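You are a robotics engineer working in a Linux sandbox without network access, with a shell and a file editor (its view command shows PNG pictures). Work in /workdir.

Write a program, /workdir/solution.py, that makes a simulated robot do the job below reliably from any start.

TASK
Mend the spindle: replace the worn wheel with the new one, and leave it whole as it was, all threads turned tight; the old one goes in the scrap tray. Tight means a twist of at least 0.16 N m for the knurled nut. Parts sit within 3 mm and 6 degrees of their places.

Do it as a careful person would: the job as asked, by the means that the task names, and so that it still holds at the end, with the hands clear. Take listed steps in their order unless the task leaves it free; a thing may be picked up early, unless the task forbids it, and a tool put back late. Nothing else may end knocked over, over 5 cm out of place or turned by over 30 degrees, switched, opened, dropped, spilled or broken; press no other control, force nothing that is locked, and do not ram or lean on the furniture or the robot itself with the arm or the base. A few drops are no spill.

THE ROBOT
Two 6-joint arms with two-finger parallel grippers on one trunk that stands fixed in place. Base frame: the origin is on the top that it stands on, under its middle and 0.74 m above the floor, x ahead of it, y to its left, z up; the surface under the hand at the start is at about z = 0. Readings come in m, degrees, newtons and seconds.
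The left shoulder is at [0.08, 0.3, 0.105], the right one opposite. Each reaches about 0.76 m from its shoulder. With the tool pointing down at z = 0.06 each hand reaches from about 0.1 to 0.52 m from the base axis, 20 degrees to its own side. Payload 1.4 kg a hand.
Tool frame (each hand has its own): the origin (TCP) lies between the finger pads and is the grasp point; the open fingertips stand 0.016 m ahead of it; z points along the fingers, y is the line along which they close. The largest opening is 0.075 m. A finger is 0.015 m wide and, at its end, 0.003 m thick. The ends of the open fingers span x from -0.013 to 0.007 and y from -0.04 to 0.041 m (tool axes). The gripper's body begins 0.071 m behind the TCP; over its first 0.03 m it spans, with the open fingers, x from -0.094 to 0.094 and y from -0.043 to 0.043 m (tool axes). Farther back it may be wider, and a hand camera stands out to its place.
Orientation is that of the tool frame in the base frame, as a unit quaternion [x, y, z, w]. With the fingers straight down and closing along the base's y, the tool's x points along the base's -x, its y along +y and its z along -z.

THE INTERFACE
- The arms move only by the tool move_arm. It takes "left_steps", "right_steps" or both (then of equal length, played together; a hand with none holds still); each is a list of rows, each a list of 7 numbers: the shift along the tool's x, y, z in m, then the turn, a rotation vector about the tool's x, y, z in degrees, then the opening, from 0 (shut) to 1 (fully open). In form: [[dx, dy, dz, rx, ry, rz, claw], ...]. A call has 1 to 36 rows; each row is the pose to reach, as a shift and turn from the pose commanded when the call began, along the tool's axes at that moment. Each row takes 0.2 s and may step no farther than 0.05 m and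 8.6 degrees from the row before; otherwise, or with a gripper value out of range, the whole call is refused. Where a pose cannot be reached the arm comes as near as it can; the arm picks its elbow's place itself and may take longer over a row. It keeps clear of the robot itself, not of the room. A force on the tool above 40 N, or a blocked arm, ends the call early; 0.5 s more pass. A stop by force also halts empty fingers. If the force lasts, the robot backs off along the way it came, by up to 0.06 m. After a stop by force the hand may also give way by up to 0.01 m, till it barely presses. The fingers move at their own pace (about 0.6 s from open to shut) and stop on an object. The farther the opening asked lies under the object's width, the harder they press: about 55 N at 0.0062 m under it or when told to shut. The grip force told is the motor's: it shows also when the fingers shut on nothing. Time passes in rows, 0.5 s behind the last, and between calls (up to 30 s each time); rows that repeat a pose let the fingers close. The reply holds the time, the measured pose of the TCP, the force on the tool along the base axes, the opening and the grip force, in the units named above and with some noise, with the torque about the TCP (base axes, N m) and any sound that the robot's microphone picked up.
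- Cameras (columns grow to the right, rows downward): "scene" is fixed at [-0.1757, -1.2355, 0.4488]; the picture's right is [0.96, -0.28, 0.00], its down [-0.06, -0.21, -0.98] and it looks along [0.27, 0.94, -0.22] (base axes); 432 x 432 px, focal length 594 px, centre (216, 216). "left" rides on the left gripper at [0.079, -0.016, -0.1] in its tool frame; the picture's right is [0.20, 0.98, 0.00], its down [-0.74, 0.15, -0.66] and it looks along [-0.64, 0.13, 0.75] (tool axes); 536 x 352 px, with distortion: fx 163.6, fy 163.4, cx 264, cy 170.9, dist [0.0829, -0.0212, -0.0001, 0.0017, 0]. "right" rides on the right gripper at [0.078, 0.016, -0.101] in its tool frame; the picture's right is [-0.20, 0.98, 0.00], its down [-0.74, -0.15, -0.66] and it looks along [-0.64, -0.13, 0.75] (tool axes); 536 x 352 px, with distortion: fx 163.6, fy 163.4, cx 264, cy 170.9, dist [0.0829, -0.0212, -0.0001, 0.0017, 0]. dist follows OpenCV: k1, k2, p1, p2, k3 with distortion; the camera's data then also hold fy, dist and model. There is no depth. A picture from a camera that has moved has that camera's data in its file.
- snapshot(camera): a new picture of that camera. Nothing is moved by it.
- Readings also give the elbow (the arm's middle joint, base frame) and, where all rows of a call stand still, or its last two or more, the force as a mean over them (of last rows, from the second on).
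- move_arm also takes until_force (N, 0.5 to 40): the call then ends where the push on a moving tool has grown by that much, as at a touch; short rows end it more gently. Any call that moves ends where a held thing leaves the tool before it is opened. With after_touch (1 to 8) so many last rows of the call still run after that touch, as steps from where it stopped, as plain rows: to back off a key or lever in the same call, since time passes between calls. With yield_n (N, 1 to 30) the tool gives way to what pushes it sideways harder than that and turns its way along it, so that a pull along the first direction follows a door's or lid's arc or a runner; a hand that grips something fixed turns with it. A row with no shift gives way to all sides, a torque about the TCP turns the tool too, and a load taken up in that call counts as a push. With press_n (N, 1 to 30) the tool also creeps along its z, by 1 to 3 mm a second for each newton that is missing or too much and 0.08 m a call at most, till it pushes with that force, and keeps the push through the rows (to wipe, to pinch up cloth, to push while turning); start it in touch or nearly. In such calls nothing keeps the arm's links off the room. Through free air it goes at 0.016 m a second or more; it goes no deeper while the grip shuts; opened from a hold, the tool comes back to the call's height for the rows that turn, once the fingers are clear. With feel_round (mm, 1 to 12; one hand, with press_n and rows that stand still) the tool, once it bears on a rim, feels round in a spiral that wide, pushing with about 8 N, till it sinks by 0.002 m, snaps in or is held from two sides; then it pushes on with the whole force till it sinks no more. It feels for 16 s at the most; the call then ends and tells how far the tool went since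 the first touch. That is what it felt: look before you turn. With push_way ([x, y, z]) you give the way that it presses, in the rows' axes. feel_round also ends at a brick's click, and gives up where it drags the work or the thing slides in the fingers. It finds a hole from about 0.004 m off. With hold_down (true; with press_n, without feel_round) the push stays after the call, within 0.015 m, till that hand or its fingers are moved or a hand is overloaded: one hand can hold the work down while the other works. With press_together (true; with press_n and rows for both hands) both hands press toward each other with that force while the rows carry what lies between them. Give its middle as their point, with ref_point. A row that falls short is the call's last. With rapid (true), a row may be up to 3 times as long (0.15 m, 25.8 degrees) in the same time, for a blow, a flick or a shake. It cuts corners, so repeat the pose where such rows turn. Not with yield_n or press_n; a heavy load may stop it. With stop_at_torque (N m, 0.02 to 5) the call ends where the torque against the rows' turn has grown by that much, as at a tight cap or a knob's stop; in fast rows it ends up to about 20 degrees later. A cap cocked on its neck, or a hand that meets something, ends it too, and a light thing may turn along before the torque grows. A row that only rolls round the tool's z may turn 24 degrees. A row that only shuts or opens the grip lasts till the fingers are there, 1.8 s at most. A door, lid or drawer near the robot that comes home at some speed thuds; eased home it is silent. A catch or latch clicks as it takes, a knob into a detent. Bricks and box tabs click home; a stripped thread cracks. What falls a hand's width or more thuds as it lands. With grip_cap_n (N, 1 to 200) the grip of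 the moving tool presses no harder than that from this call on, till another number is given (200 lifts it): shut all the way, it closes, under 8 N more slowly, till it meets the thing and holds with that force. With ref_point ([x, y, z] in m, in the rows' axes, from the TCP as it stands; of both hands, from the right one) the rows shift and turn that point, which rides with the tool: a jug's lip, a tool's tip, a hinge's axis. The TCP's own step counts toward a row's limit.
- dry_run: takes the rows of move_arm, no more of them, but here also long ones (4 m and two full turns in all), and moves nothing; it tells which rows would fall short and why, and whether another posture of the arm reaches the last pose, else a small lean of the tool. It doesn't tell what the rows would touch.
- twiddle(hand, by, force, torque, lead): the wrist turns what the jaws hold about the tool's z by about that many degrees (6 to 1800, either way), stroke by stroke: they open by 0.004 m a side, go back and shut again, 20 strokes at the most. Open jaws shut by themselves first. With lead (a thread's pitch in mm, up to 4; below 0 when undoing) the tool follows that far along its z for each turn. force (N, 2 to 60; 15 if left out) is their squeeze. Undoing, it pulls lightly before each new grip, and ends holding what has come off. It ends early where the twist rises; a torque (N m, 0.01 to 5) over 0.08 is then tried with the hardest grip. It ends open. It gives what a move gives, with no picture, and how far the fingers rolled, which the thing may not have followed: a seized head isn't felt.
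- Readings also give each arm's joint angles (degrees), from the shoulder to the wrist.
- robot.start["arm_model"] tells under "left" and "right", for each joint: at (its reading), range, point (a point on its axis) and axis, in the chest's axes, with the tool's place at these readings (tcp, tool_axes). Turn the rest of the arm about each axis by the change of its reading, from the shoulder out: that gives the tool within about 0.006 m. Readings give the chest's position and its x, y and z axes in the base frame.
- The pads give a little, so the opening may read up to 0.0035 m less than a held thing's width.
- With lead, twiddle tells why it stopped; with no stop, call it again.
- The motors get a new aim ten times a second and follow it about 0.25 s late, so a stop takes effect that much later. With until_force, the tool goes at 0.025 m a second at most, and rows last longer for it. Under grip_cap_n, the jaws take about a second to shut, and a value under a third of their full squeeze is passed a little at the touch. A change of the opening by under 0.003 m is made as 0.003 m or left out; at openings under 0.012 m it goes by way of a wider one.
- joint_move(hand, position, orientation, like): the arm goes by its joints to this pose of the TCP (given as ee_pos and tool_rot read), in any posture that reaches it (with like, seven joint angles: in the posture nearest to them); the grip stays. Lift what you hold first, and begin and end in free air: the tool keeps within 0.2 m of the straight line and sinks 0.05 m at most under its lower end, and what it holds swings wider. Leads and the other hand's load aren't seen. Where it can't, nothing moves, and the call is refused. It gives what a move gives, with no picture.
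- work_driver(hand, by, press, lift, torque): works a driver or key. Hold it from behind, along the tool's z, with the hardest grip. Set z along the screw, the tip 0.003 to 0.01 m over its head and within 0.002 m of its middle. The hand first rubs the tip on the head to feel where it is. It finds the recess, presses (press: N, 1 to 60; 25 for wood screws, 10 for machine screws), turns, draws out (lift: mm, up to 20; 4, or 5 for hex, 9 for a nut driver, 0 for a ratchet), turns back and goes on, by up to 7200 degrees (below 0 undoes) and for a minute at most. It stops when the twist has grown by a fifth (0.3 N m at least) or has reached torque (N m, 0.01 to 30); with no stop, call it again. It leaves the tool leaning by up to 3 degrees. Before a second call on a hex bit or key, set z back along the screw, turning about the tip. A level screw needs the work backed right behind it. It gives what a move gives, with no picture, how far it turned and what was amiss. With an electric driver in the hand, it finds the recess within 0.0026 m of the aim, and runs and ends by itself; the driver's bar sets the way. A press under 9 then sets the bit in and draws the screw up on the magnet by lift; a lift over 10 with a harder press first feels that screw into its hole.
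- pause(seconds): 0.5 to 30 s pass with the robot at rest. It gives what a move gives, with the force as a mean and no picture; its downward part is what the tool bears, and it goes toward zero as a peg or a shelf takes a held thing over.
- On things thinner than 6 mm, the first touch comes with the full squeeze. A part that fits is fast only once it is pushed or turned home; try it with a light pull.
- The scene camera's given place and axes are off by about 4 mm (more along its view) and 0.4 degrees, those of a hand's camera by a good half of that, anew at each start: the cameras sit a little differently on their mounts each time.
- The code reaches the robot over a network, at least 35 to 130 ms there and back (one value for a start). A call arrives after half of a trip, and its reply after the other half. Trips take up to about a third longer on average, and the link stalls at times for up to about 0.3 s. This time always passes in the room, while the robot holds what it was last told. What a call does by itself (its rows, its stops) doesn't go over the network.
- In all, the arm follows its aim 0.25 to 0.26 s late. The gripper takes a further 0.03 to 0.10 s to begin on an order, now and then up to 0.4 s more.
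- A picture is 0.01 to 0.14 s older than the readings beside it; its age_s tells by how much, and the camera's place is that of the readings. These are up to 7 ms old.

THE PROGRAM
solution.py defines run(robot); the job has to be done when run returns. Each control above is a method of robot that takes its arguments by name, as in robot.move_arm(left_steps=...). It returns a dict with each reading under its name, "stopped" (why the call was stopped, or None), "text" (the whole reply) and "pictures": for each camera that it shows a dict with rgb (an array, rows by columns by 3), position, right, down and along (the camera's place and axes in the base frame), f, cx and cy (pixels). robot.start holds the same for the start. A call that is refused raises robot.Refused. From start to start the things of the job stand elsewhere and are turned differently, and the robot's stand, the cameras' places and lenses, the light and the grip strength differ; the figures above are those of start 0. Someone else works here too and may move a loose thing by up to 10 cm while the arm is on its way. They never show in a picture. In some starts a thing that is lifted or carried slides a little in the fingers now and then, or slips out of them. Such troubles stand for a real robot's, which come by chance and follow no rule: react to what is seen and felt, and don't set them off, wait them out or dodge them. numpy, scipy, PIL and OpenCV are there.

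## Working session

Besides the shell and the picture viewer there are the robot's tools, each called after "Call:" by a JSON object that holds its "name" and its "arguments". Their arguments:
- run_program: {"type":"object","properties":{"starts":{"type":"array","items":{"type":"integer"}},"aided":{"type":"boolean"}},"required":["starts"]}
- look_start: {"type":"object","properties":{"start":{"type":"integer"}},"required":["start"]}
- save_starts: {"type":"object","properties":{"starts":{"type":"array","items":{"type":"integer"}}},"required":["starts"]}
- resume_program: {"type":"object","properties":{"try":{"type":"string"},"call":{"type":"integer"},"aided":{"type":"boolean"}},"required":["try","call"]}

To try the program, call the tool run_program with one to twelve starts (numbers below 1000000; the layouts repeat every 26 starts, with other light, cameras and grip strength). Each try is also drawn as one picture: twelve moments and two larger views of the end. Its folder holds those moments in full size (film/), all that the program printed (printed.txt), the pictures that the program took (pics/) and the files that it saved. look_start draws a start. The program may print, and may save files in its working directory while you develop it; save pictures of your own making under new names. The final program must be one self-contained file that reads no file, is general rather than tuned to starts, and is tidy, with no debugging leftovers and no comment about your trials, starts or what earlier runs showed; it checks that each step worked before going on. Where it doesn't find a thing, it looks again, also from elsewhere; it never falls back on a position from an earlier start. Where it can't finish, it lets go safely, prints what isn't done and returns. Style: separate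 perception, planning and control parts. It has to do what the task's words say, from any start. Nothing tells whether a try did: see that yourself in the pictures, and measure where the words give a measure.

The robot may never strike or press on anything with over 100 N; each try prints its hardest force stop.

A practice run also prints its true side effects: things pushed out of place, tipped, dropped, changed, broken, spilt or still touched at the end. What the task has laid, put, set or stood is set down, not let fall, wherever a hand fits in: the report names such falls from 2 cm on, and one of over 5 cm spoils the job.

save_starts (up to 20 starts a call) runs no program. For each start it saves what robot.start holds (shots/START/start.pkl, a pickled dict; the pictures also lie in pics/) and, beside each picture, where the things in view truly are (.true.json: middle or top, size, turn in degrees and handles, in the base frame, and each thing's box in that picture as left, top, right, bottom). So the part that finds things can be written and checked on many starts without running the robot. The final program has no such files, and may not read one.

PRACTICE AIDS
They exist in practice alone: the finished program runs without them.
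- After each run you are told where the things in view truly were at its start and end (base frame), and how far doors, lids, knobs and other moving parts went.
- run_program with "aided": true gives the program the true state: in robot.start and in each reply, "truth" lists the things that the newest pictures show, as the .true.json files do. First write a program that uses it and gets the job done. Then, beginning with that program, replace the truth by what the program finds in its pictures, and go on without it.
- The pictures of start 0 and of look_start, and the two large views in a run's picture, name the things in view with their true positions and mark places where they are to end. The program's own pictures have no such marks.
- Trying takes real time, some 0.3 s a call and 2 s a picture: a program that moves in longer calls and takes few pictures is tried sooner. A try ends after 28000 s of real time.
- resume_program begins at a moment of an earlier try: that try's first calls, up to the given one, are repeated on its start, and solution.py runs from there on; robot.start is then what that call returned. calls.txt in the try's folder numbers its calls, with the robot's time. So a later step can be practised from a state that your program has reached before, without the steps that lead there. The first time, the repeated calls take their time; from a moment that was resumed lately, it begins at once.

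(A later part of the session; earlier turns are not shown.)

```bash
cd /workdir; cat runs/007_start1/notes.txt | cut -c1-210
```

```text
[0 0s] mount 0.9479166666666666 [ 0.078  -0.019  -0.1002]
[1 2s]   route left 2 0.025 [0.037 0.064] [ 20. -21. 101.  79.   0.   0.]
[2 4s] mount 0.9895833333333334 [ 0.0812  0.0183 -0.1022]
[3 6s]   route right 2 0.025 [0.038 0.061] [-20. -21. 101.  79.   0.   0.]
[4 8s]   route right 3 0.025 [0.063 0.033] [ 59. -12.  98.  70.   0.   0.]
[6 12s] fix 0.82 254 d [-3.5  0.5 -2.9] [-0.5  1.3 -1.5] off [ 0.4  0.5  0.   0.6 -0.1  2.1] F [0.3, -1.2, -0.3]
[8 14s] fix 0.76 278 d [-0.4 -0.6  0.2] [-0.1  0.1  0.1] off [ 0.4  0.5 -0.1  0.8 -0.1  2. ] F [0.1, 0.7, 0.8]
[8 14s]    settle 1.5 0.4 [ 0.14 -0.47  0.69 -0.49 -0.07  0.1 ]
[9 16s]    settle 0.4 0.4 [ 0.18 -0.2   0.54 -0.36 -0.08  0.16]
[10 16s] grip guard 0.0248
[11 16s] fix 0.78 126 d [-0.2 -1.3 -0.6] [ 0.7 -0.3  0.2] off [ 0.2 -0.5  1.  -0.   0.2  1.7] F [0.5, 0.1, 1.2]
[11 16s]   held 0.72 180 [39.7 -0.6 94.8] z[-24.4   0.4] yaw -118.5 at [ 0.8 -0.2 63.6] z[-0.6 -0.7] yaw -0.4 ([0.2, -0.07, 0.117], -90.0, 0)
[13 20s] fix 0.72 102 d [-2.1  0.2  0.5] [ 0.2 -0.2 -0.2] off [ 0.8 -0.9  1.3 -0.2 -0.2  2.3] F [0.1, -0.2, -2.4]
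[13 20s]   held 0.8 201 [39.7 -0.7 94.7] z[-24.4   0.4] yaw -118.3 at [ -1.5  -2.  145.8] z[-0.6 -0.4] yaw -0.7 ([0.198, -0.071, 0.198], -90.0, 0)
[13 20s] park 0.09 [ 255.  -495.   102.8] z[ 17.1 -17.1] yaw 135.0
[13 20s]   route right 3 0.025 [0.01  0.038] [-45. -13. 113.  55.   0.   0.]
[20 31s] down -0.003000000000000001 0.004924743942485252 [-0.1, -0.2, 5.4]
[22 32s] [ 254.1 -495.9    2.1] z[ 0.9 -0.3] yaw -104.2 ([0.257, -0.495, 0.053], 167.0, 0)
[24 34s] table 0.8536585365853658 203 [ 251.  -494.2   -1.1] z[1.5 2.5] yaw -103.0
[24 34s]   route right 3 0.025 [0.025 0.022] [59. -2. 96. 74.  0.  0.]
[26 39s] fix 0.84 211 d [ 2.5  0.1 -0.9] [-0.   0.  -0.5] off [ 0.3 -0.6  1.2 -0.4 -0.2  2.4] F [0.4, -0.9, 1.1]
[28 41s] fix 0.83 229 d [ 0.4  0.1 -0.4] [-0.1  0.1  0.1] off [ 0.2 -0.4  1.2 -0.4 -0.2  2.2] F [0.8, 0.9, 1.0]
[30 44s] fix 0.85 248 d [-2.1  1.1  0.2] [-0.1  0.1  0.2] off [ 0.7 -0.3  1.  -0.1 -0.2  2.5] F [0.6, -1.2, -0.8]
[30 44s] nut 0 ([0.2, -0.07, 0.127], -90.0, 0)
[32 49s] stroke 0 True 0.0327 [0.6, -0.2, 3.1] [-0.28, 0.34, -0.05] pull 0.0 [0.6, -0.2, 3.1]
[36 59s] stroke 1 True 0.0327 [-2.0, -2.7, -1.9] [0.27, -0.05, -0.07] pull 0.0 [-2.0, -2.7, -1.9]
[40 69s] stroke 2 True 0.0327 [0.2, 1.1, 2.7] [-0.29, 0.31, 0.0] pull 0.0 [0.2, 1.1, 2.7]
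[43 74s] fix 0.84 243 d [-0.3 -0.2 -0.2] [-0.  -0.3  0.1] off [ 0.9 -0.5  1.2 -0.3 -0.4  2.5] F [-0.2, -0.6, -1.1]
[43 74s] nut 3 ([0.2, -0.07, 0.128], -94.0, 0)
[45 80s] stroke 3 True 0.0327 [0.3, 1.3, 2.5] [-0.26, 0.25, -0.06] pull 0.0 [0.3, 1.3, 2.5]
[49 91s] stroke 4 True 0.0327 [-2.9, -1.9, -1.9] [0.26, -0.19, -0.05] pull 0.0 [-2.9, -1.9, -1.9]
[53 101s] stroke 5 True 0.0327 [-2.3, -2.3, 0.7] [0.06, 0.02, -0.09] pull 0.0 [-2.3, -2.3, 0.7]
[56 106s] fix 0.88 253 d [-0.1  0.1  0.4] [ 0.1  0.1 -0.1] off [ 0.8 -0.5  1.1 -0.2 -0.3  2.6] F [0.2, -0.6, 0.2]
[56 106s] nut 6 ([0.2, -0.07, 0.13], -96.0, 0)
[58 111s] stroke 6 True 0.0323 [-2.0, 0.7, 0.9] [-0.03, -0.12, -0.06] pull 0.0 [-2.0, 0.7, 0.9]
[62 121s] stroke 7 True 0.0323 [-2.4, 0.4, 2.4] [-0.13, -0.27, -0.1] pull 0.0 [-2.4, 0.4, 2.4]
[66 132s] stroke 8 True 0.0323 [-0.7, 0.9, 2.2] [-0.21, 0.05, -0.06] pull 0.0 [-0.7, 0.9, 2.2]
[69 137s] fix 0.89 252 d [-0.1  0.1  0.4] [-0.  -0.2 -0.1] off [ 1.  -0.5  1.  -0.1 -0.5  2.8] F [-0.7, 0.0, -0.1]
[69 137s] nut 9 ([0.2, -0.07, 0.131], -100.0, 0)
[71 143s] stroke 9 True 0.0323 [-2.3, 0.0, 1.6] [-0.16, -0.23, 0.0] pull 0.0 [-2.3, 0.0, 1.6]
[76 154s] stroke 10 True 0.0323 [-3.3, -1.1, 0.7] [0.12, -0.51, -0.06] pull 0.5 [-2.6, 0.4, -5.7]
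[82 167s] stroke 11 True 0.0323 [-1.4, 0.0, 3.2] [-0.1, 0.0, -0.07] pull 0.5 [-2.6, -1.4, -7.1]
[86 173s] fix 0.89 250 d [ 0.   0.1 -0.5] [-0.1  0.  -0. ] off [ 1.  -0.5  1.1 -0.2 -0.5  2.8] F [0.2, -0.4, 0.3]
[86 173s] nut 12 ([0.2, -0.07, 0.133], -104.0, 0)
[89 179s] stroke 12 True 0.032 [-0.8, -0.7, 1.4] [-0.23, 0.19, -0.07] pull 0.2 [-1.7, -0.7, -7.2]
[95 191s] stroke 13 True 0.032 [-0.8, 1.6, 2.9] [-0.29, 0.0, -0.06] pull 0.4 [-2.1, -1.9, -7.7]
[101 202s] stroke 14 True 0.032 [-2.4, -0.5, 0.9] [-0.2, -0.13, -0.04] pull 0.4 [-1.8, -2.1, -6.7]
[105 208s] fix 0.87 249 d [ 0.4 -0.1  0.1] [0.1 0.2 0.1] off [ 0.8 -0.4  1.  -0.2 -0.3  2.6] F [-0.2, -0.2, -0.8]
[105 208s] nut 15 ([0.2, -0.07, 0.134], -107.0, 0)
[108 215s] stroke 15 True 0.032 [-1.2, -0.3, 0.9] [0.18, -0.03, -0.08] pull 0.4 [-2.6, -1.8, -8.0]
[114 227s] stroke 16 True 0.032 [-0.6, -1.1, -0.1] [0.03, 0.11, -0.08] pull 0.5 [-1.1, -1.2, -5.5]
[120 239s] stroke 17 True 0.032 [-0.3, 1.1, 2.4] [-0.3, 0.07, -0.03] pull 0.4 [-2.7, -2.9, -8.2]
[124 245s] fix 0.82 236 d [1.8 0.  0.1] [ 0.   0.7 -0.1] off [0.1 0.1 0.5 0.1 0.4 2.1] F [0.5, -0.2, -0.1]
[124 245s] nut 18 ([0.2, -0.07, 0.136], -108.0, 0)
[127 252s] stroke 18 True 0.032 [-0.8, -1.9, 0.2] [0.02, 0.02, 0.02] pull 6.3 [-0.9, -1.9, -2.4]
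[128 252s] fix 0.95 227 d [ 0.5 -2.  -0.2] [ 0.3 -0.3 -0.4] off [-0.1 -0.6  1.2 -0.4  0.2  2.2] F [-0.9, -1.9, -2.4]
[128 252s]   held 0.72 31 [-0.  -0.2 17.9] z[-12.7   1.4] yaw -180.0 at [ -0.9  -2.  135.2] z[-1.5 -0.1] yaw 118.0 ([0.199, -0.072, 0.143], 11.0, 1)
[130 255s] fix 0.85 189 d [-2.2  0.6 -0.6] [-0.1 -0.5  0.6] off [ 0.7 -0.8  1.6 -0.6 -0.3  2.3] F [0.8, 0.7, -0.4]
[130 255s]   held 0.91 40 [-0.2 -0.3 18.2] z[-11.9  -0. ] yaw 180.0 at [ -2.9   0.2 144.5] z[-0.1  0.5] yaw 59.7 ([0.197, -0.07, 0.152], -47.0, 1)
[130 255s] park 0.0896 [ 339.4 -401.7   17.6] z[11.2 -4.1] yaw 160.0
[130 255s]   route right 3 0.025 [0.009 0.04 ] [-20.   6. 113.  49.   0.   0.]
[138 267s] down -0.006 0.006086165686092139 [-0.8, -1.0, 6.5]
[140 268s] [ 342.1 -404.7   -0.1] z[0.3 0.1] yaw -20.0 ([0.345, -0.407, 0.007], -126.0, 0)
[142 270s] table 0.9264705882352942 63 [ 341.2 -405.1   -4.5] z[-0.4  2.1] yaw -19.9
[142 270s]   route right 4 0.025 [0.028 0.026] [ 59.  -7. 101.  69.   0.   0.]
[144 275s] fix 0.87 198 d [-0.  -1.   0.4] [ 0.1 -0.2 -0.1] off [ 0.7 -1.2  1.9 -0.7 -0.5  2.4] F [1.3, 0.3, -0.3]
[146 277s] fix 0.77 200 d [0.4 0.  0.1] [ 0.2 -0.2  0.2] off [ 0.7 -1.4  2.1 -1.  -0.5  2.2] F [-0.1, 1.3, 1.6]
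[146 277s]    settle 1.1 0.3 [-0.18  0.11  0.1  -0.22  0.08 -0.28]
[147 279s]    settle 0.8 0.3 [-0.35  0.45 -0.21 -0.15  0.26 -0.3 ]
[148 280s]    settle 0.5 0.5 [-0.07  0.32 -0.12 -0.08 -0.18 -0.16]
[149 281s] grip flange 0.0248
[150 281s] fix 0.83 177 d [0.4 1.3 0.2] [-0.6  0.5 -0.1] off [ 0.7 -0.4  1.1 -0.2 -0.5  2.3] F [0.1, -0.2, -0.6]
[150 281s]   held 0.83 44 [ 4.  -0.6 21.7] z[-20.6   0.5] yaw -119.6 at [ -0.1   0.3 107.3] z[2.7 3.7] yaw -0.2 ([0.2, -0.07, 0.114], -91.0, 0)
[152 283s] fix 0.91 157 d [-0.  -0.1  0.1] [ 0.2  0.1 -0. ] off [ 0.5 -0.6  1.2 -0.3 -0.3  2.3] F [-0.7, 0.1, 0.4]
[152 283s]   held 0.3 17 [ 5.7 -0.2 22.6] z[-19.2   0.4] yaw -119.9 at [ -1.6  -1.7 146.1] z[2.1 2.4] yaw -0.1 ([0.2, -0.071, 0.153], -91.0, 0)
[152 283s] park 0.07732766752363887 [ 375.5 -327.6   20.9] z[16.7 -1.5] yaw 175.0
[152 283s]   route right 4 0.025 [0.011 0.037] [ -5.   5. 113.  44.   0.  -0.]
[160 295s] down -0.006 0.004887206430293601 [0.2, 0.3, 5.3]
[162 296s] [ 375.9 -328.3   -3.6] z[2.6 0.1] yaw -63.6 ([0.381, -0.331, 0.007], -154.0, 0)
[164 298s] table 1.0 67 [ 376.4 -329.    -2. ] z[6.  0.3] yaw -63.7
[164 298s]   route right 4 0.025 [0.04  0.032] [ 59. -10. 106.  64.   0.   0.]
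[166 303s] fix 0.86 178 d [ 0.3 -0.7  0.2] [-0.1 -0.1 -0.1] off [ 0.5 -0.6  1.2 -0.2 -0.4  2.3] F [-0.1, 0.4, -0.1]
[168 305s] fix 0.9 243 d [ 0.5  0.2 -0.5] [-0.3 -0.1  0.1] off [ 0.6 -0.3  1.  -0.1 -0.6  2.2] F [0.4, -0.4, 0.2]
[168 305s]    settle 1.8 0.2 [-0.03  0.3   0.25 -0.5  -0.12 -0.34]
[169 306s]    settle 0.6 0.2 [-0.22  0.25  0.32 -0.54  0.29 -0.33]
[170 308s] grip worn wheel 0.0525
[171 308s] fix 0.9 179 d [ 0.9 -0.6  0.2] [0.2 0.5 0.4] off [-0.1 -0.2  0.9 -0.   0.3  1.3] F [0.6, 1.2, 1.5]
[171 308s]   held 0.33 31 [ 4.7 -0.4 21.7] z[-20.7   0.4] yaw -119.5 at [ 0.6 -0.8 73.9] z[0.6 1.1] yaw 0.4 ([0.2, -0.07, 0.09], -91.0, 0)
[173 311s] fix 1.0 130 d [-1.  -0.5  0.2] [ 0.5 -0.1 -0.2] off [-0.  -0.9  1.4 -0.4  0.3  1.6] F [-0.4, -1.3, -1.9]
[173 311s]   held 0.89 83 [ 4.4 -0.3 22.1] z[-20.2   0.5] yaw -119.6 at [ -0.4  -3.  145.7] z[0.2 0.3] yaw 0.5 ([0.199, -0.071, 0.162], -91.0, 0)
[173 311s] park 0.06138076765238745 [  94.1 -493.3   23.2] z[  3.4 -19.3] yaw 100.0
[173 311s]   route right 4 0.025 [0.01  0.007] [-80. -25. 138.  47.   0.   0.]
[175 319s] EXTRA ["right hand out of reach, approached as far as the arm can: row 3 (row 3: the arm would meet the robot's body; short by 0.005 m and 0.0 degrees)"]
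[176 320s] down 0.009 0.006198463017848106 [-0.1, -0.9, 1.4]
[178 321s] [  94.4 -496.3   16. ] z[ 0.7 -0.6] yaw -138.5 ([0.1, -0.498, 0.016], 133.0, 0)
[180 323s] table 0.9824561403508771 112 [  93.3 -495.     0.8] z[ 2.5 -0.6] yaw -138.5
[180 323s]   route right 3 0.025 [0.013 0.034] [59. -4. 99. 70.  0.  0.]
[182 329s] fix 0.99 146 d [-0.3  0.9 -0.5] [-0.2 -0.1 -0.3] off [ 0.2 -0.7  1.3 -0.4  0.   2.1] F [0.3, -1.1, -1.1]
[182 329s]   route right 2 0.025 [0.036 0.035] [ 48. -13. 109.  65.  30. -56.]
[184 332s] fix 1.0 125 d [-0.1 -1.2  1.9] [-0.1 -0.5 -0.1] off [ 0.4 -1.1  1.2 -0.2 -0.5  2.2] F [0.8, -0.1, 0.7]
[184 332s]   route right 2 0.025 [0.039 0.035] [ 68. -16. 112.  60. -26.  44.]
[186 336s] fix 0.99 142 d [-1.9  2.2 -3.1] [-1.   0.5  0.5] off [ 0.9  0.   0.8  0.2 -0.4  2.3] F [-0.2, 0.3, 0.2]
[186 336s] real 371
```

```bash
cd /workdir && ls -la . src runs && cat src/p0_head.py src/p1_solids.py src/p2_things.py
```

```text
.:
total 116
drwxr-xr-x  8 agent agent  4096 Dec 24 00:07 .
drwxr-xr-x 22 root  root   4096 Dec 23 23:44 ..
-rw-r--r--  1 agent agent  3764 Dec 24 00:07 dm.py
-rw-r--r--  1 agent agent  2149 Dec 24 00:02 dv.py
-rw-r--r--  1 agent agent  1238 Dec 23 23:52 kin.py
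-rw-r--r--  1 agent agent   786 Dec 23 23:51 mont.py
drwxr-xr-x  2 agent agent  4096 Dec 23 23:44 pics
drwxr-xr-x 13 agent agent  4096 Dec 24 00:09 runs
-rw-r--r--  1 agent agent   443 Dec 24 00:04 seg.pkl
-rw-r--r--  1 agent agent   443 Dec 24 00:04 seg2.pkl
drwxr-xr-x 34 agent agent  4096 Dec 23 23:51 shots
-rw-r--r--  1 agent agent 48633 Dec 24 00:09 solution.py
drwxr-xr-x  2 agent agent  4096 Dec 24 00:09 src
drwxr-xr-x  3 agent agent  4096 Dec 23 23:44 start0
-rw-r--r--  1 agent agent   970 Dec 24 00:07 t1.py
-rw-r--r--  1 agent agent  2014 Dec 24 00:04 t2.py
-rw-r--r--  1 agent agent   892 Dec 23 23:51 tab.py
drwxr-xr-x  2 agent agent  4096 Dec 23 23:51 v

runs:
total 52
drwxr-xr-x 13 agent agent 4096 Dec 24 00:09 .
drwxr-xr-x  8 agent agent 4096 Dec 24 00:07 ..
drwxr-xr-x  4 agent agent 4096 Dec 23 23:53 003_start1
drwxr-xr-x  4 agent agent 4096 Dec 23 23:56 004_start1
drwxr-xr-x  4 agent agent 4096 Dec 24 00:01 005_start1
drwxr-xr-x  4 agent agent 4096 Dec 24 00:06 006_start0
drwxr-xr-x  4 agent agent 4096 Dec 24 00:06 006_start16
drwxr-xr-x  4 agent agent 4096 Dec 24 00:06 006_start25
drwxr-xr-x  4 agent agent 4096 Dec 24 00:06 006_start7
drwxr-xr-x  4 agent agent 4096 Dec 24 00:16 007_start1
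drwxr-xr-x  4 agent agent 4096 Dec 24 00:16 007_start13
drwxr-xr-x  4 agent agent 4096 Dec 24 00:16 007_start20
drwxr-xr-x  4 agent agent 4096 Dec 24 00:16 007_start6

src:
total 92
drwxr-xr-x 2 agent agent  4096 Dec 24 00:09 .
drwxr-xr-x 8 agent agent  4096 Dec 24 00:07 ..
-rw-r--r-- 1 agent agent  2613 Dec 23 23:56 base0.py
-rw-r--r-- 1 agent agent  2421 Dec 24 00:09 dev.py
-rw-r--r-- 1 agent agent   592 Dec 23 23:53 e1.py
-rw-r--r-- 1 agent agent  1330 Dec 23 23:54 e2.py
-rw-r--r-- 1 agent agent   364 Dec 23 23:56 e3.py
-rw-r--r-- 1 agent agent  1003 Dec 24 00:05 e4.py
-rw-r--r-- 1 agent agent  2600 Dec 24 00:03 p0_head.py
-rw-r--r-- 1 agent agent  5270 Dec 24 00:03 p1_solids.py
-rw-r--r-- 1 agent agent  4372 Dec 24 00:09 p2_things.py
-rw-r--r-- 1 agent agent 11466 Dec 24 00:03 p3_vision.py
-rw-r--r-- 1 agent agent  8167 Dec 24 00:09 p5_plan.py
-rw-r--r-- 1 agent agent  8490 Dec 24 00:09 p6_hand.py
-rw-r--r-- 1 agent agent  5847 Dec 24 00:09 x1.py
"""Replace the worn wheel of the deburring spindle.

The file has five parts: geometry, models of the things, perception, planning and control.
Lengths are in metres and angles in degrees, unless a name or comment says otherwise.
"""
from collections import namedtuple
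from functools import cached_property

import cv2
import numpy as np
from scipy.ndimage import gaussian_filter1d, maximum_filter1d
from scipy.spatial import ConvexHull
from scipy.spatial.transform import Rotation

# ======================================================================================
# Geometry
# ======================================================================================

EX, EY, EZ = np.eye(3)


def unit(v):
    return v / np.maximum(np.linalg.norm(v, axis=-1, keepdims=True), 1e-12)


def dot(a, b):
    return np.sum(a * b, axis=-1)


def wrap(angle):
    return (angle + 180) % 360 - 180


def heading(v):
    return np.degrees(np.arctan2(v[..., 1], v[..., 0]))


def radial(angle):
    a = np.radians(angle)
    return np.stack([np.cos(a), np.sin(a), 0 * a], axis=-1)


def turn(vector):
    return Rotation.from_rotvec(vector, degrees=True).as_matrix()


def turn_of(matrix):
    return Rotation.from_matrix(matrix[:3, :3]).as_rotvec(degrees=True)


def pose(place=(0, 0, 0), axes=np.eye(3)):
    matrix = np.eye(4)
    matrix[:3, :3], matrix[:3, 3] = axes, place
    return matrix


def inverse(p):
    return pose(-p[:3, 3] @ p[:3, :3], p[:3, :3].T)


def apply(p, points):
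    return np.asarray(points) @ p[:3, :3].T + p[:3, 3]


def motion(shift, rotation, pivot):
    """The rigid motion that turns about the pivot and then shifts."""
    axes = turn(rotation)
    return pose(np.add(shift, pivot) - axes @ pivot, axes)


def raised(p, height):
    return pose(height * EZ) @ p


def turn_onto(a, b):
    """The shortest rotation vector that takes the direction a to the direction b."""
    axis = np.cross(a, b)
    return unit(axis) * np.degrees(np.arctan2(np.linalg.norm(axis), a @ b))


def lean(p):
    return np.degrees(np.arccos(np.clip(p[2, 2], -1, 1)))


def apart(a, b):
    """The distance and the angle between two poses."""
    return np.linalg.norm(a[:3, 3] - b[:3, 3]), np.linalg.norm(turn_of(inverse(a) @ b))


def between(a, b, step, step_angle):
    """Poses on the straight way from a (left out) to b."""
    distance, angle = apart(a, b)
    count = max(1, int(np.ceil(max(distance / step, angle / step_angle))))
    way = inverse(a) @ b
    rotation = turn_of(way)
    return [a @ pose(way[:3, 3] * s, turn(rotation * s)) for s in np.arange(1, count + 1) / count]


# ======================================================================================
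# Models: the things as sets of simple solids
# ======================================================================================


def edge_rows(points, tangent, face_a, face_b):
    """Samples of an edge: the point, the edge's direction and the normals of its two faces."""
    return np.stack(np.broadcast_arrays(points, tangent, face_a, face_b), axis=1)


def spread(low, high, spacing):
    count = max(1, int(round(abs(high - low) / spacing)))
    return low + (high - low) * (np.arange(count) + 0.5) / count


def tube_crossings(eye, rays, radius):
    """Where rays enter and leave an endless upright tube; inf and -inf if they miss it."""
    a = dot(rays[:, :2], rays[:, :2]) + 1e-12
    b = rays[:, :2] @ eye[:2]
    root = b * b - a * (eye[:2] @ eye[:2] - radius ** 2)
    half = np.where(root > 0, np.sqrt(np.abs(root)), -np.inf)
    return (-b - half) / a, (-b + half) / a


class Cylinder:
    """An upright cylinder with rounded rims. Its trust is the weight of its edges in a fit."""

    def __init__(self, colour, radius, low, high, fillet=0.0, at=(0, 0), trust=1.0):
        self.colour, self.radius, self.low, self.high = colour, radius, low, high
        self.fillet, self.centre, self.trust = fillet, np.array([*at, 0.0]), trust

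    def rim(self, radius, z, outward, upward, spacing):
        out = radial(spread(-180, 180, np.degrees(spacing / radius)))
        return edge_rows(self.centre + radius * out + z * EZ, np.cross(EZ, out), outward * out, upward * EZ)

    def edges(self, eye, spacing):
        radius, low, high = self.radius - self.fillet, self.low + self.fillet, self.high - self.fillet
        rows = [self.rim(radius, high, 1, 1, spacing), self.rim(radius, low, 1, -1, spacing)]
        away = np.linalg.norm((eye - self.centre)[:2])
        if away > self.radius and high - low > spacing:
            for side in (-1, 1):
                out = radial(heading(eye - self.centre) + side * np.degrees(np.arccos(self.radius / away)))
                points = self.centre + radius * out + np.outer(spread(low, high, spacing), EZ)
                across = 0.3 * np.cross(EZ, out)
                rows.append(edge_rows(points, EZ, out + across, out - across))
        return np.concatenate(rows)

    def hit(self, eye, rays):
        near, far = tube_crossings(eye - self.centre, rays, self.radius)
        ends = (np.array([[self.low], [self.high]]) - eye[2]) / (rays[:, 2] + 1e-12)
        near, far = np.maximum(near, ends.min(0)), np.minimum(far, ends.max(0))
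        return np.where((near < far) & (near > 0), near, np.inf)


class Wall(Cylinder):
    """A piece of a thin tube, reaching `span` to either side of +x."""

    def __init__(self, colour, radius, bore, low, high, span):
        super().__init__(colour, radius, low, high)
        self.bore, self.span = bore, span

    def edges(self, eye, spacing):
        rows = np.concatenate([super().edges(eye, spacing), self.rim(self.bore, self.low, -1, -1, spacing)])
        rows = [rows[(np.abs(heading(rows[:, 0])) < self.span) & (rows[:, 0, 2] < self.high)]]
        heights = np.outer(spread(self.low, self.high, spacing), EZ)
        for side in (-1, 1):
            out = radial(side * self.span)
            for radius, outward in ((self.radius, 1), (self.bore, -1)):
                rows.append(edge_rows(radius * out + heights, EZ, outward * out, side * np.cross(EZ, out)))
        return np.concatenate(rows)

    def hit(self, eye, rays):
        reach = np.array(tube_crossings(eye, rays, self.radius) + tube_crossings(eye, rays, self.bore))
        points = eye + np.clip(reach, -9, 9)[..., None] * rays
        on_wall = (np.abs(heading(points)) < self.span) & (points[..., 2] > self.low) & (points[..., 2] < self.high)
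        return np.where(on_wall & (reach > 0), reach, np.inf).min(0)


class Hull:
    """A convex solid that only hides what lies behind it."""

    def __init__(self, corners):
        self.planes = ConvexHull(corners).equations

    def hit(self, eye, rays):
        slope = rays @ self.planes[:, :3].T + 1e-12
        reach = -(self.planes[:, :3] @ eye + self.planes[:, 3]) / slope
        near = np.where(slope < 0, reach, -np.inf).max(1)
        far = np.where(slope > 0, reach, np.inf).min(1)
        return np.where((near < far) & (near > 0), near, np.inf)


class Box(Hull):
    """A box round the z axis with rounded edges."""

    def __init__(self, colour, half_x, half_y, low, high, fillet=0.0, trust=1.0):
        self.colour, self.fillet, self.trust = colour, fillet, trust
        self.centre, self.half = (low + high) / 2 * EZ, np.array([half_x, half_y, (high - low) / 2])
        super().__init__(self.centre + self.half * (2 * np.array(list(np.ndindex(2, 2, 2))) - 1))

    def edges(self, eye, spacing):
        core, rows = self.half - self.fillet, []
        for along, a, b in ((EX, EY, EZ), (EY, EZ, EX), (EZ, EX, EY)):
            line = np.outer(spread(-core @ along, core @ along, spacing), along)
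            for face_a, face_b in ((a, b), (a, -b), (-a, b), (-a, -b)):
                rows.append(edge_rows(self.centre + core * (face_a + face_b) + line, along, face_a, face_b))
        return np.concatenate(rows)


# The spindle's frame lies on the table under the shaft; the guard is open toward its -x.
SHAFT_TOP = 0.136
PIN_TOP = 0.082
PINS = ((0.0163, 0.05), (0.0163, -0.05))
HOUSING = [
    Box("housing", 0.060, 0.070, -0.01, 0.0625, 0.002),
    Box("housing", 0.062, 0.092, 0.0, 0.006, 0.0005, trust=0.6),
    Cylinder("steel", 0.018, 0.06, 0.074, trust=0),
    Cylinder("steel", 0.005, 0.06, SHAFT_TOP, trust=0),
    *(Cylinder("steel", 0.004, 0.06, PIN_TOP, at=pin, trust=0) for pin in PINS),
]

# A part's frame lies in the middle of its foot. `seat` is the foot's height on the spindle. The pads take the
# part where it is `width` wide, `pad` over its foot, with the tool leaning by one of `tilts`.
Part = namedtuple("Part", "name solids radius height seat width pad tilts")

GUARD = Part("guard", [
    Cylinder("orange", 0.039, 0.0812, 0.0838, 0.0003),
    Wall("orange", 0.0386, 0.0364, -0.001, 0.082, 122.3),
    Cylinder("dark", 0.013, 0.089, 0.105, 0.0015, trust=0.5),
    *(Cylinder("orange", 0.009, 0.0, 0.0138, 0.0005, at=pin) for pin in PINS),
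], 0.062, 0.105, 0.064, 0.026, 0.096, (25, 30, 35))
NUT = Part("nut", [Cylinder("brass", 0.0168, 0.0, 0.013, 0.001)], 0.017, 0.013, 0.120, 0.034, 0.010, (12, 17, 22))
FLANGE = Part("flange", [
    Cylinder("steel", 0.0188, 0.0, 0.0037, 0.0005),
    Cylinder("steel", 0.012, 0.0037, 0.014, 0.0005),
], 0.019, 0.014, 0.106, 0.024, 0.0135, (17, 22, 27))
WORN_WHEEL = Part("worn wheel", [Cylinder("dark", 0.027, 0.0, 0.032, 0.0015, trust=0.3)],
                  0.027, 0.032, 0.074, 0.054, 0.016, (20, 26, 32))
NEW_WHEEL = Part("new wheel", [
    Cylinder("red", 0.027, 0.0, 0.032, 0.0015),
    Cylinder("white", 0.0125, 0.0318, 0.032),
], 0.027, 0.032, 0.074, 0.054, 0.016, (20, 26, 32, 14))

TRAY = [Box("yellow", 0.075, 0.055, 0.0, 0.03, 0.002)]
TRAY_FLOOR = 0.004

# The leaflet's frame lies in the middle of its front foot edge; the sheet leans back toward +x.
LEAFLET_TOP = np.array([0.134, 0.0, 0.265])
LEAFLET_HALF = 0.21
LEAFLET = [Hull([np.add(corner, side * LEAFLET_HALF * EY) for side in (-1, 1)
                 for corner in ((0, 0, -0.001), LEAFLET_TOP, (0.193, 0, -0.001))])]

# The gripper, in the tool's frame.
FULL_OPENING = 0.075
PAD = np.array([-0.001, 0.0, 0.008])
# Straight stretches of the open fingers' outline as the hand cameras see it (mm), and their outer side along y.
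FINGER_EDGES = (
    ((6.3, -41.2, 13), (6.2, -43.0, 3), -1), ((2.4, 43.2, 13), (2.2, 45.2, 3), 1),
    ((7.4, -42.9, -8), (7.4, -55.7, -40), -1), ((1.9, 47.8, -8), (2.0, 61.1, -40), 1),
    ((-21.2, -39.0, 3), (-55.0, -41.4, -35), 1), ((-21.8, 38.3, 3), (-55.6, 40.6, -35), -1),
)


def gripper_solids(opening):
    finger = [(x, y, 0.017) for x in (0.007, -0.004) for y in (-0.001, 0.003)]
    finger += [(x, y, -0.07) for x in (0.007, -0.08) for y in (-0.001, 0.026)] + [(0.007, 0.026, -0.045)]
    fingers = [Hull([(x, side * (opening / 2 + y), z) for x, y, z in finger]) for side in (-1, 1)]
    return fingers + [Hull([(x, y, z) for x in (-0.095, 0.007) for y in (-0.05, 0.05) for z in (-0.062, -0.2)])]


def gripper_balls(opening, camera):
    """Balls (x, y, z, radius) that cover the gripper and its camera."""
    finger = ((0.001, 0.001, 0.013, 0.003), (-0.003, 0.003, 0.0, 0.006), (-0.022, 0.004, -0.012, 0.008),
              (0.0, 0.007, -0.018, 0.008), (-0.005, 0.012, -0.042, 0.014), (-0.04, 0.01, -0.04, 0.014),
              (-0.008, 0.012, -0.066, 0.016), (-0.045, 0.012, -0.07, 0.016), (-0.08, 0.012, -0.07, 0.016))
    balls = [(x, side * (opening / 2 + y), z, r) for x, y, z, r in finger for side in (-1, 1)]
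    balls += [(-0.008, 0, -0.075, 0.014), (-0.08, 0, -0.075, 0.014), (-0.044, 0, -0.1, 0.04),
              (-0.044, 0, -0.14, 0.032), (-0.044, 0, -0.17, 0.036), (*camera, 0.024),
              (0.045, 0.7 * camera[1], -0.115, 0.014), (0.012, 0.3 * camera[1], -0.125, 0.014)]
    return np.array(balls)


def part_balls(part):
    """Balls (x, y, z, radius) that cover a part."""
    if part is GUARD:
        balls = [(0, 0, 0.045, 0.045)] + [(*pin, 0.009, 0.011) for pin in PINS]
        return np.array(balls + [(*(0.031 * out[:2]), z, 0.012)
                                 for out in radial(np.arange(0, 360, 45)) for z in (0.01, 0.076)])
    size = part.height / 2
    return np.array([(*((part.radius - 0.8 * size) * out[:2]), size, size) for out in radial(np.arange(0, 360, 45))])
```

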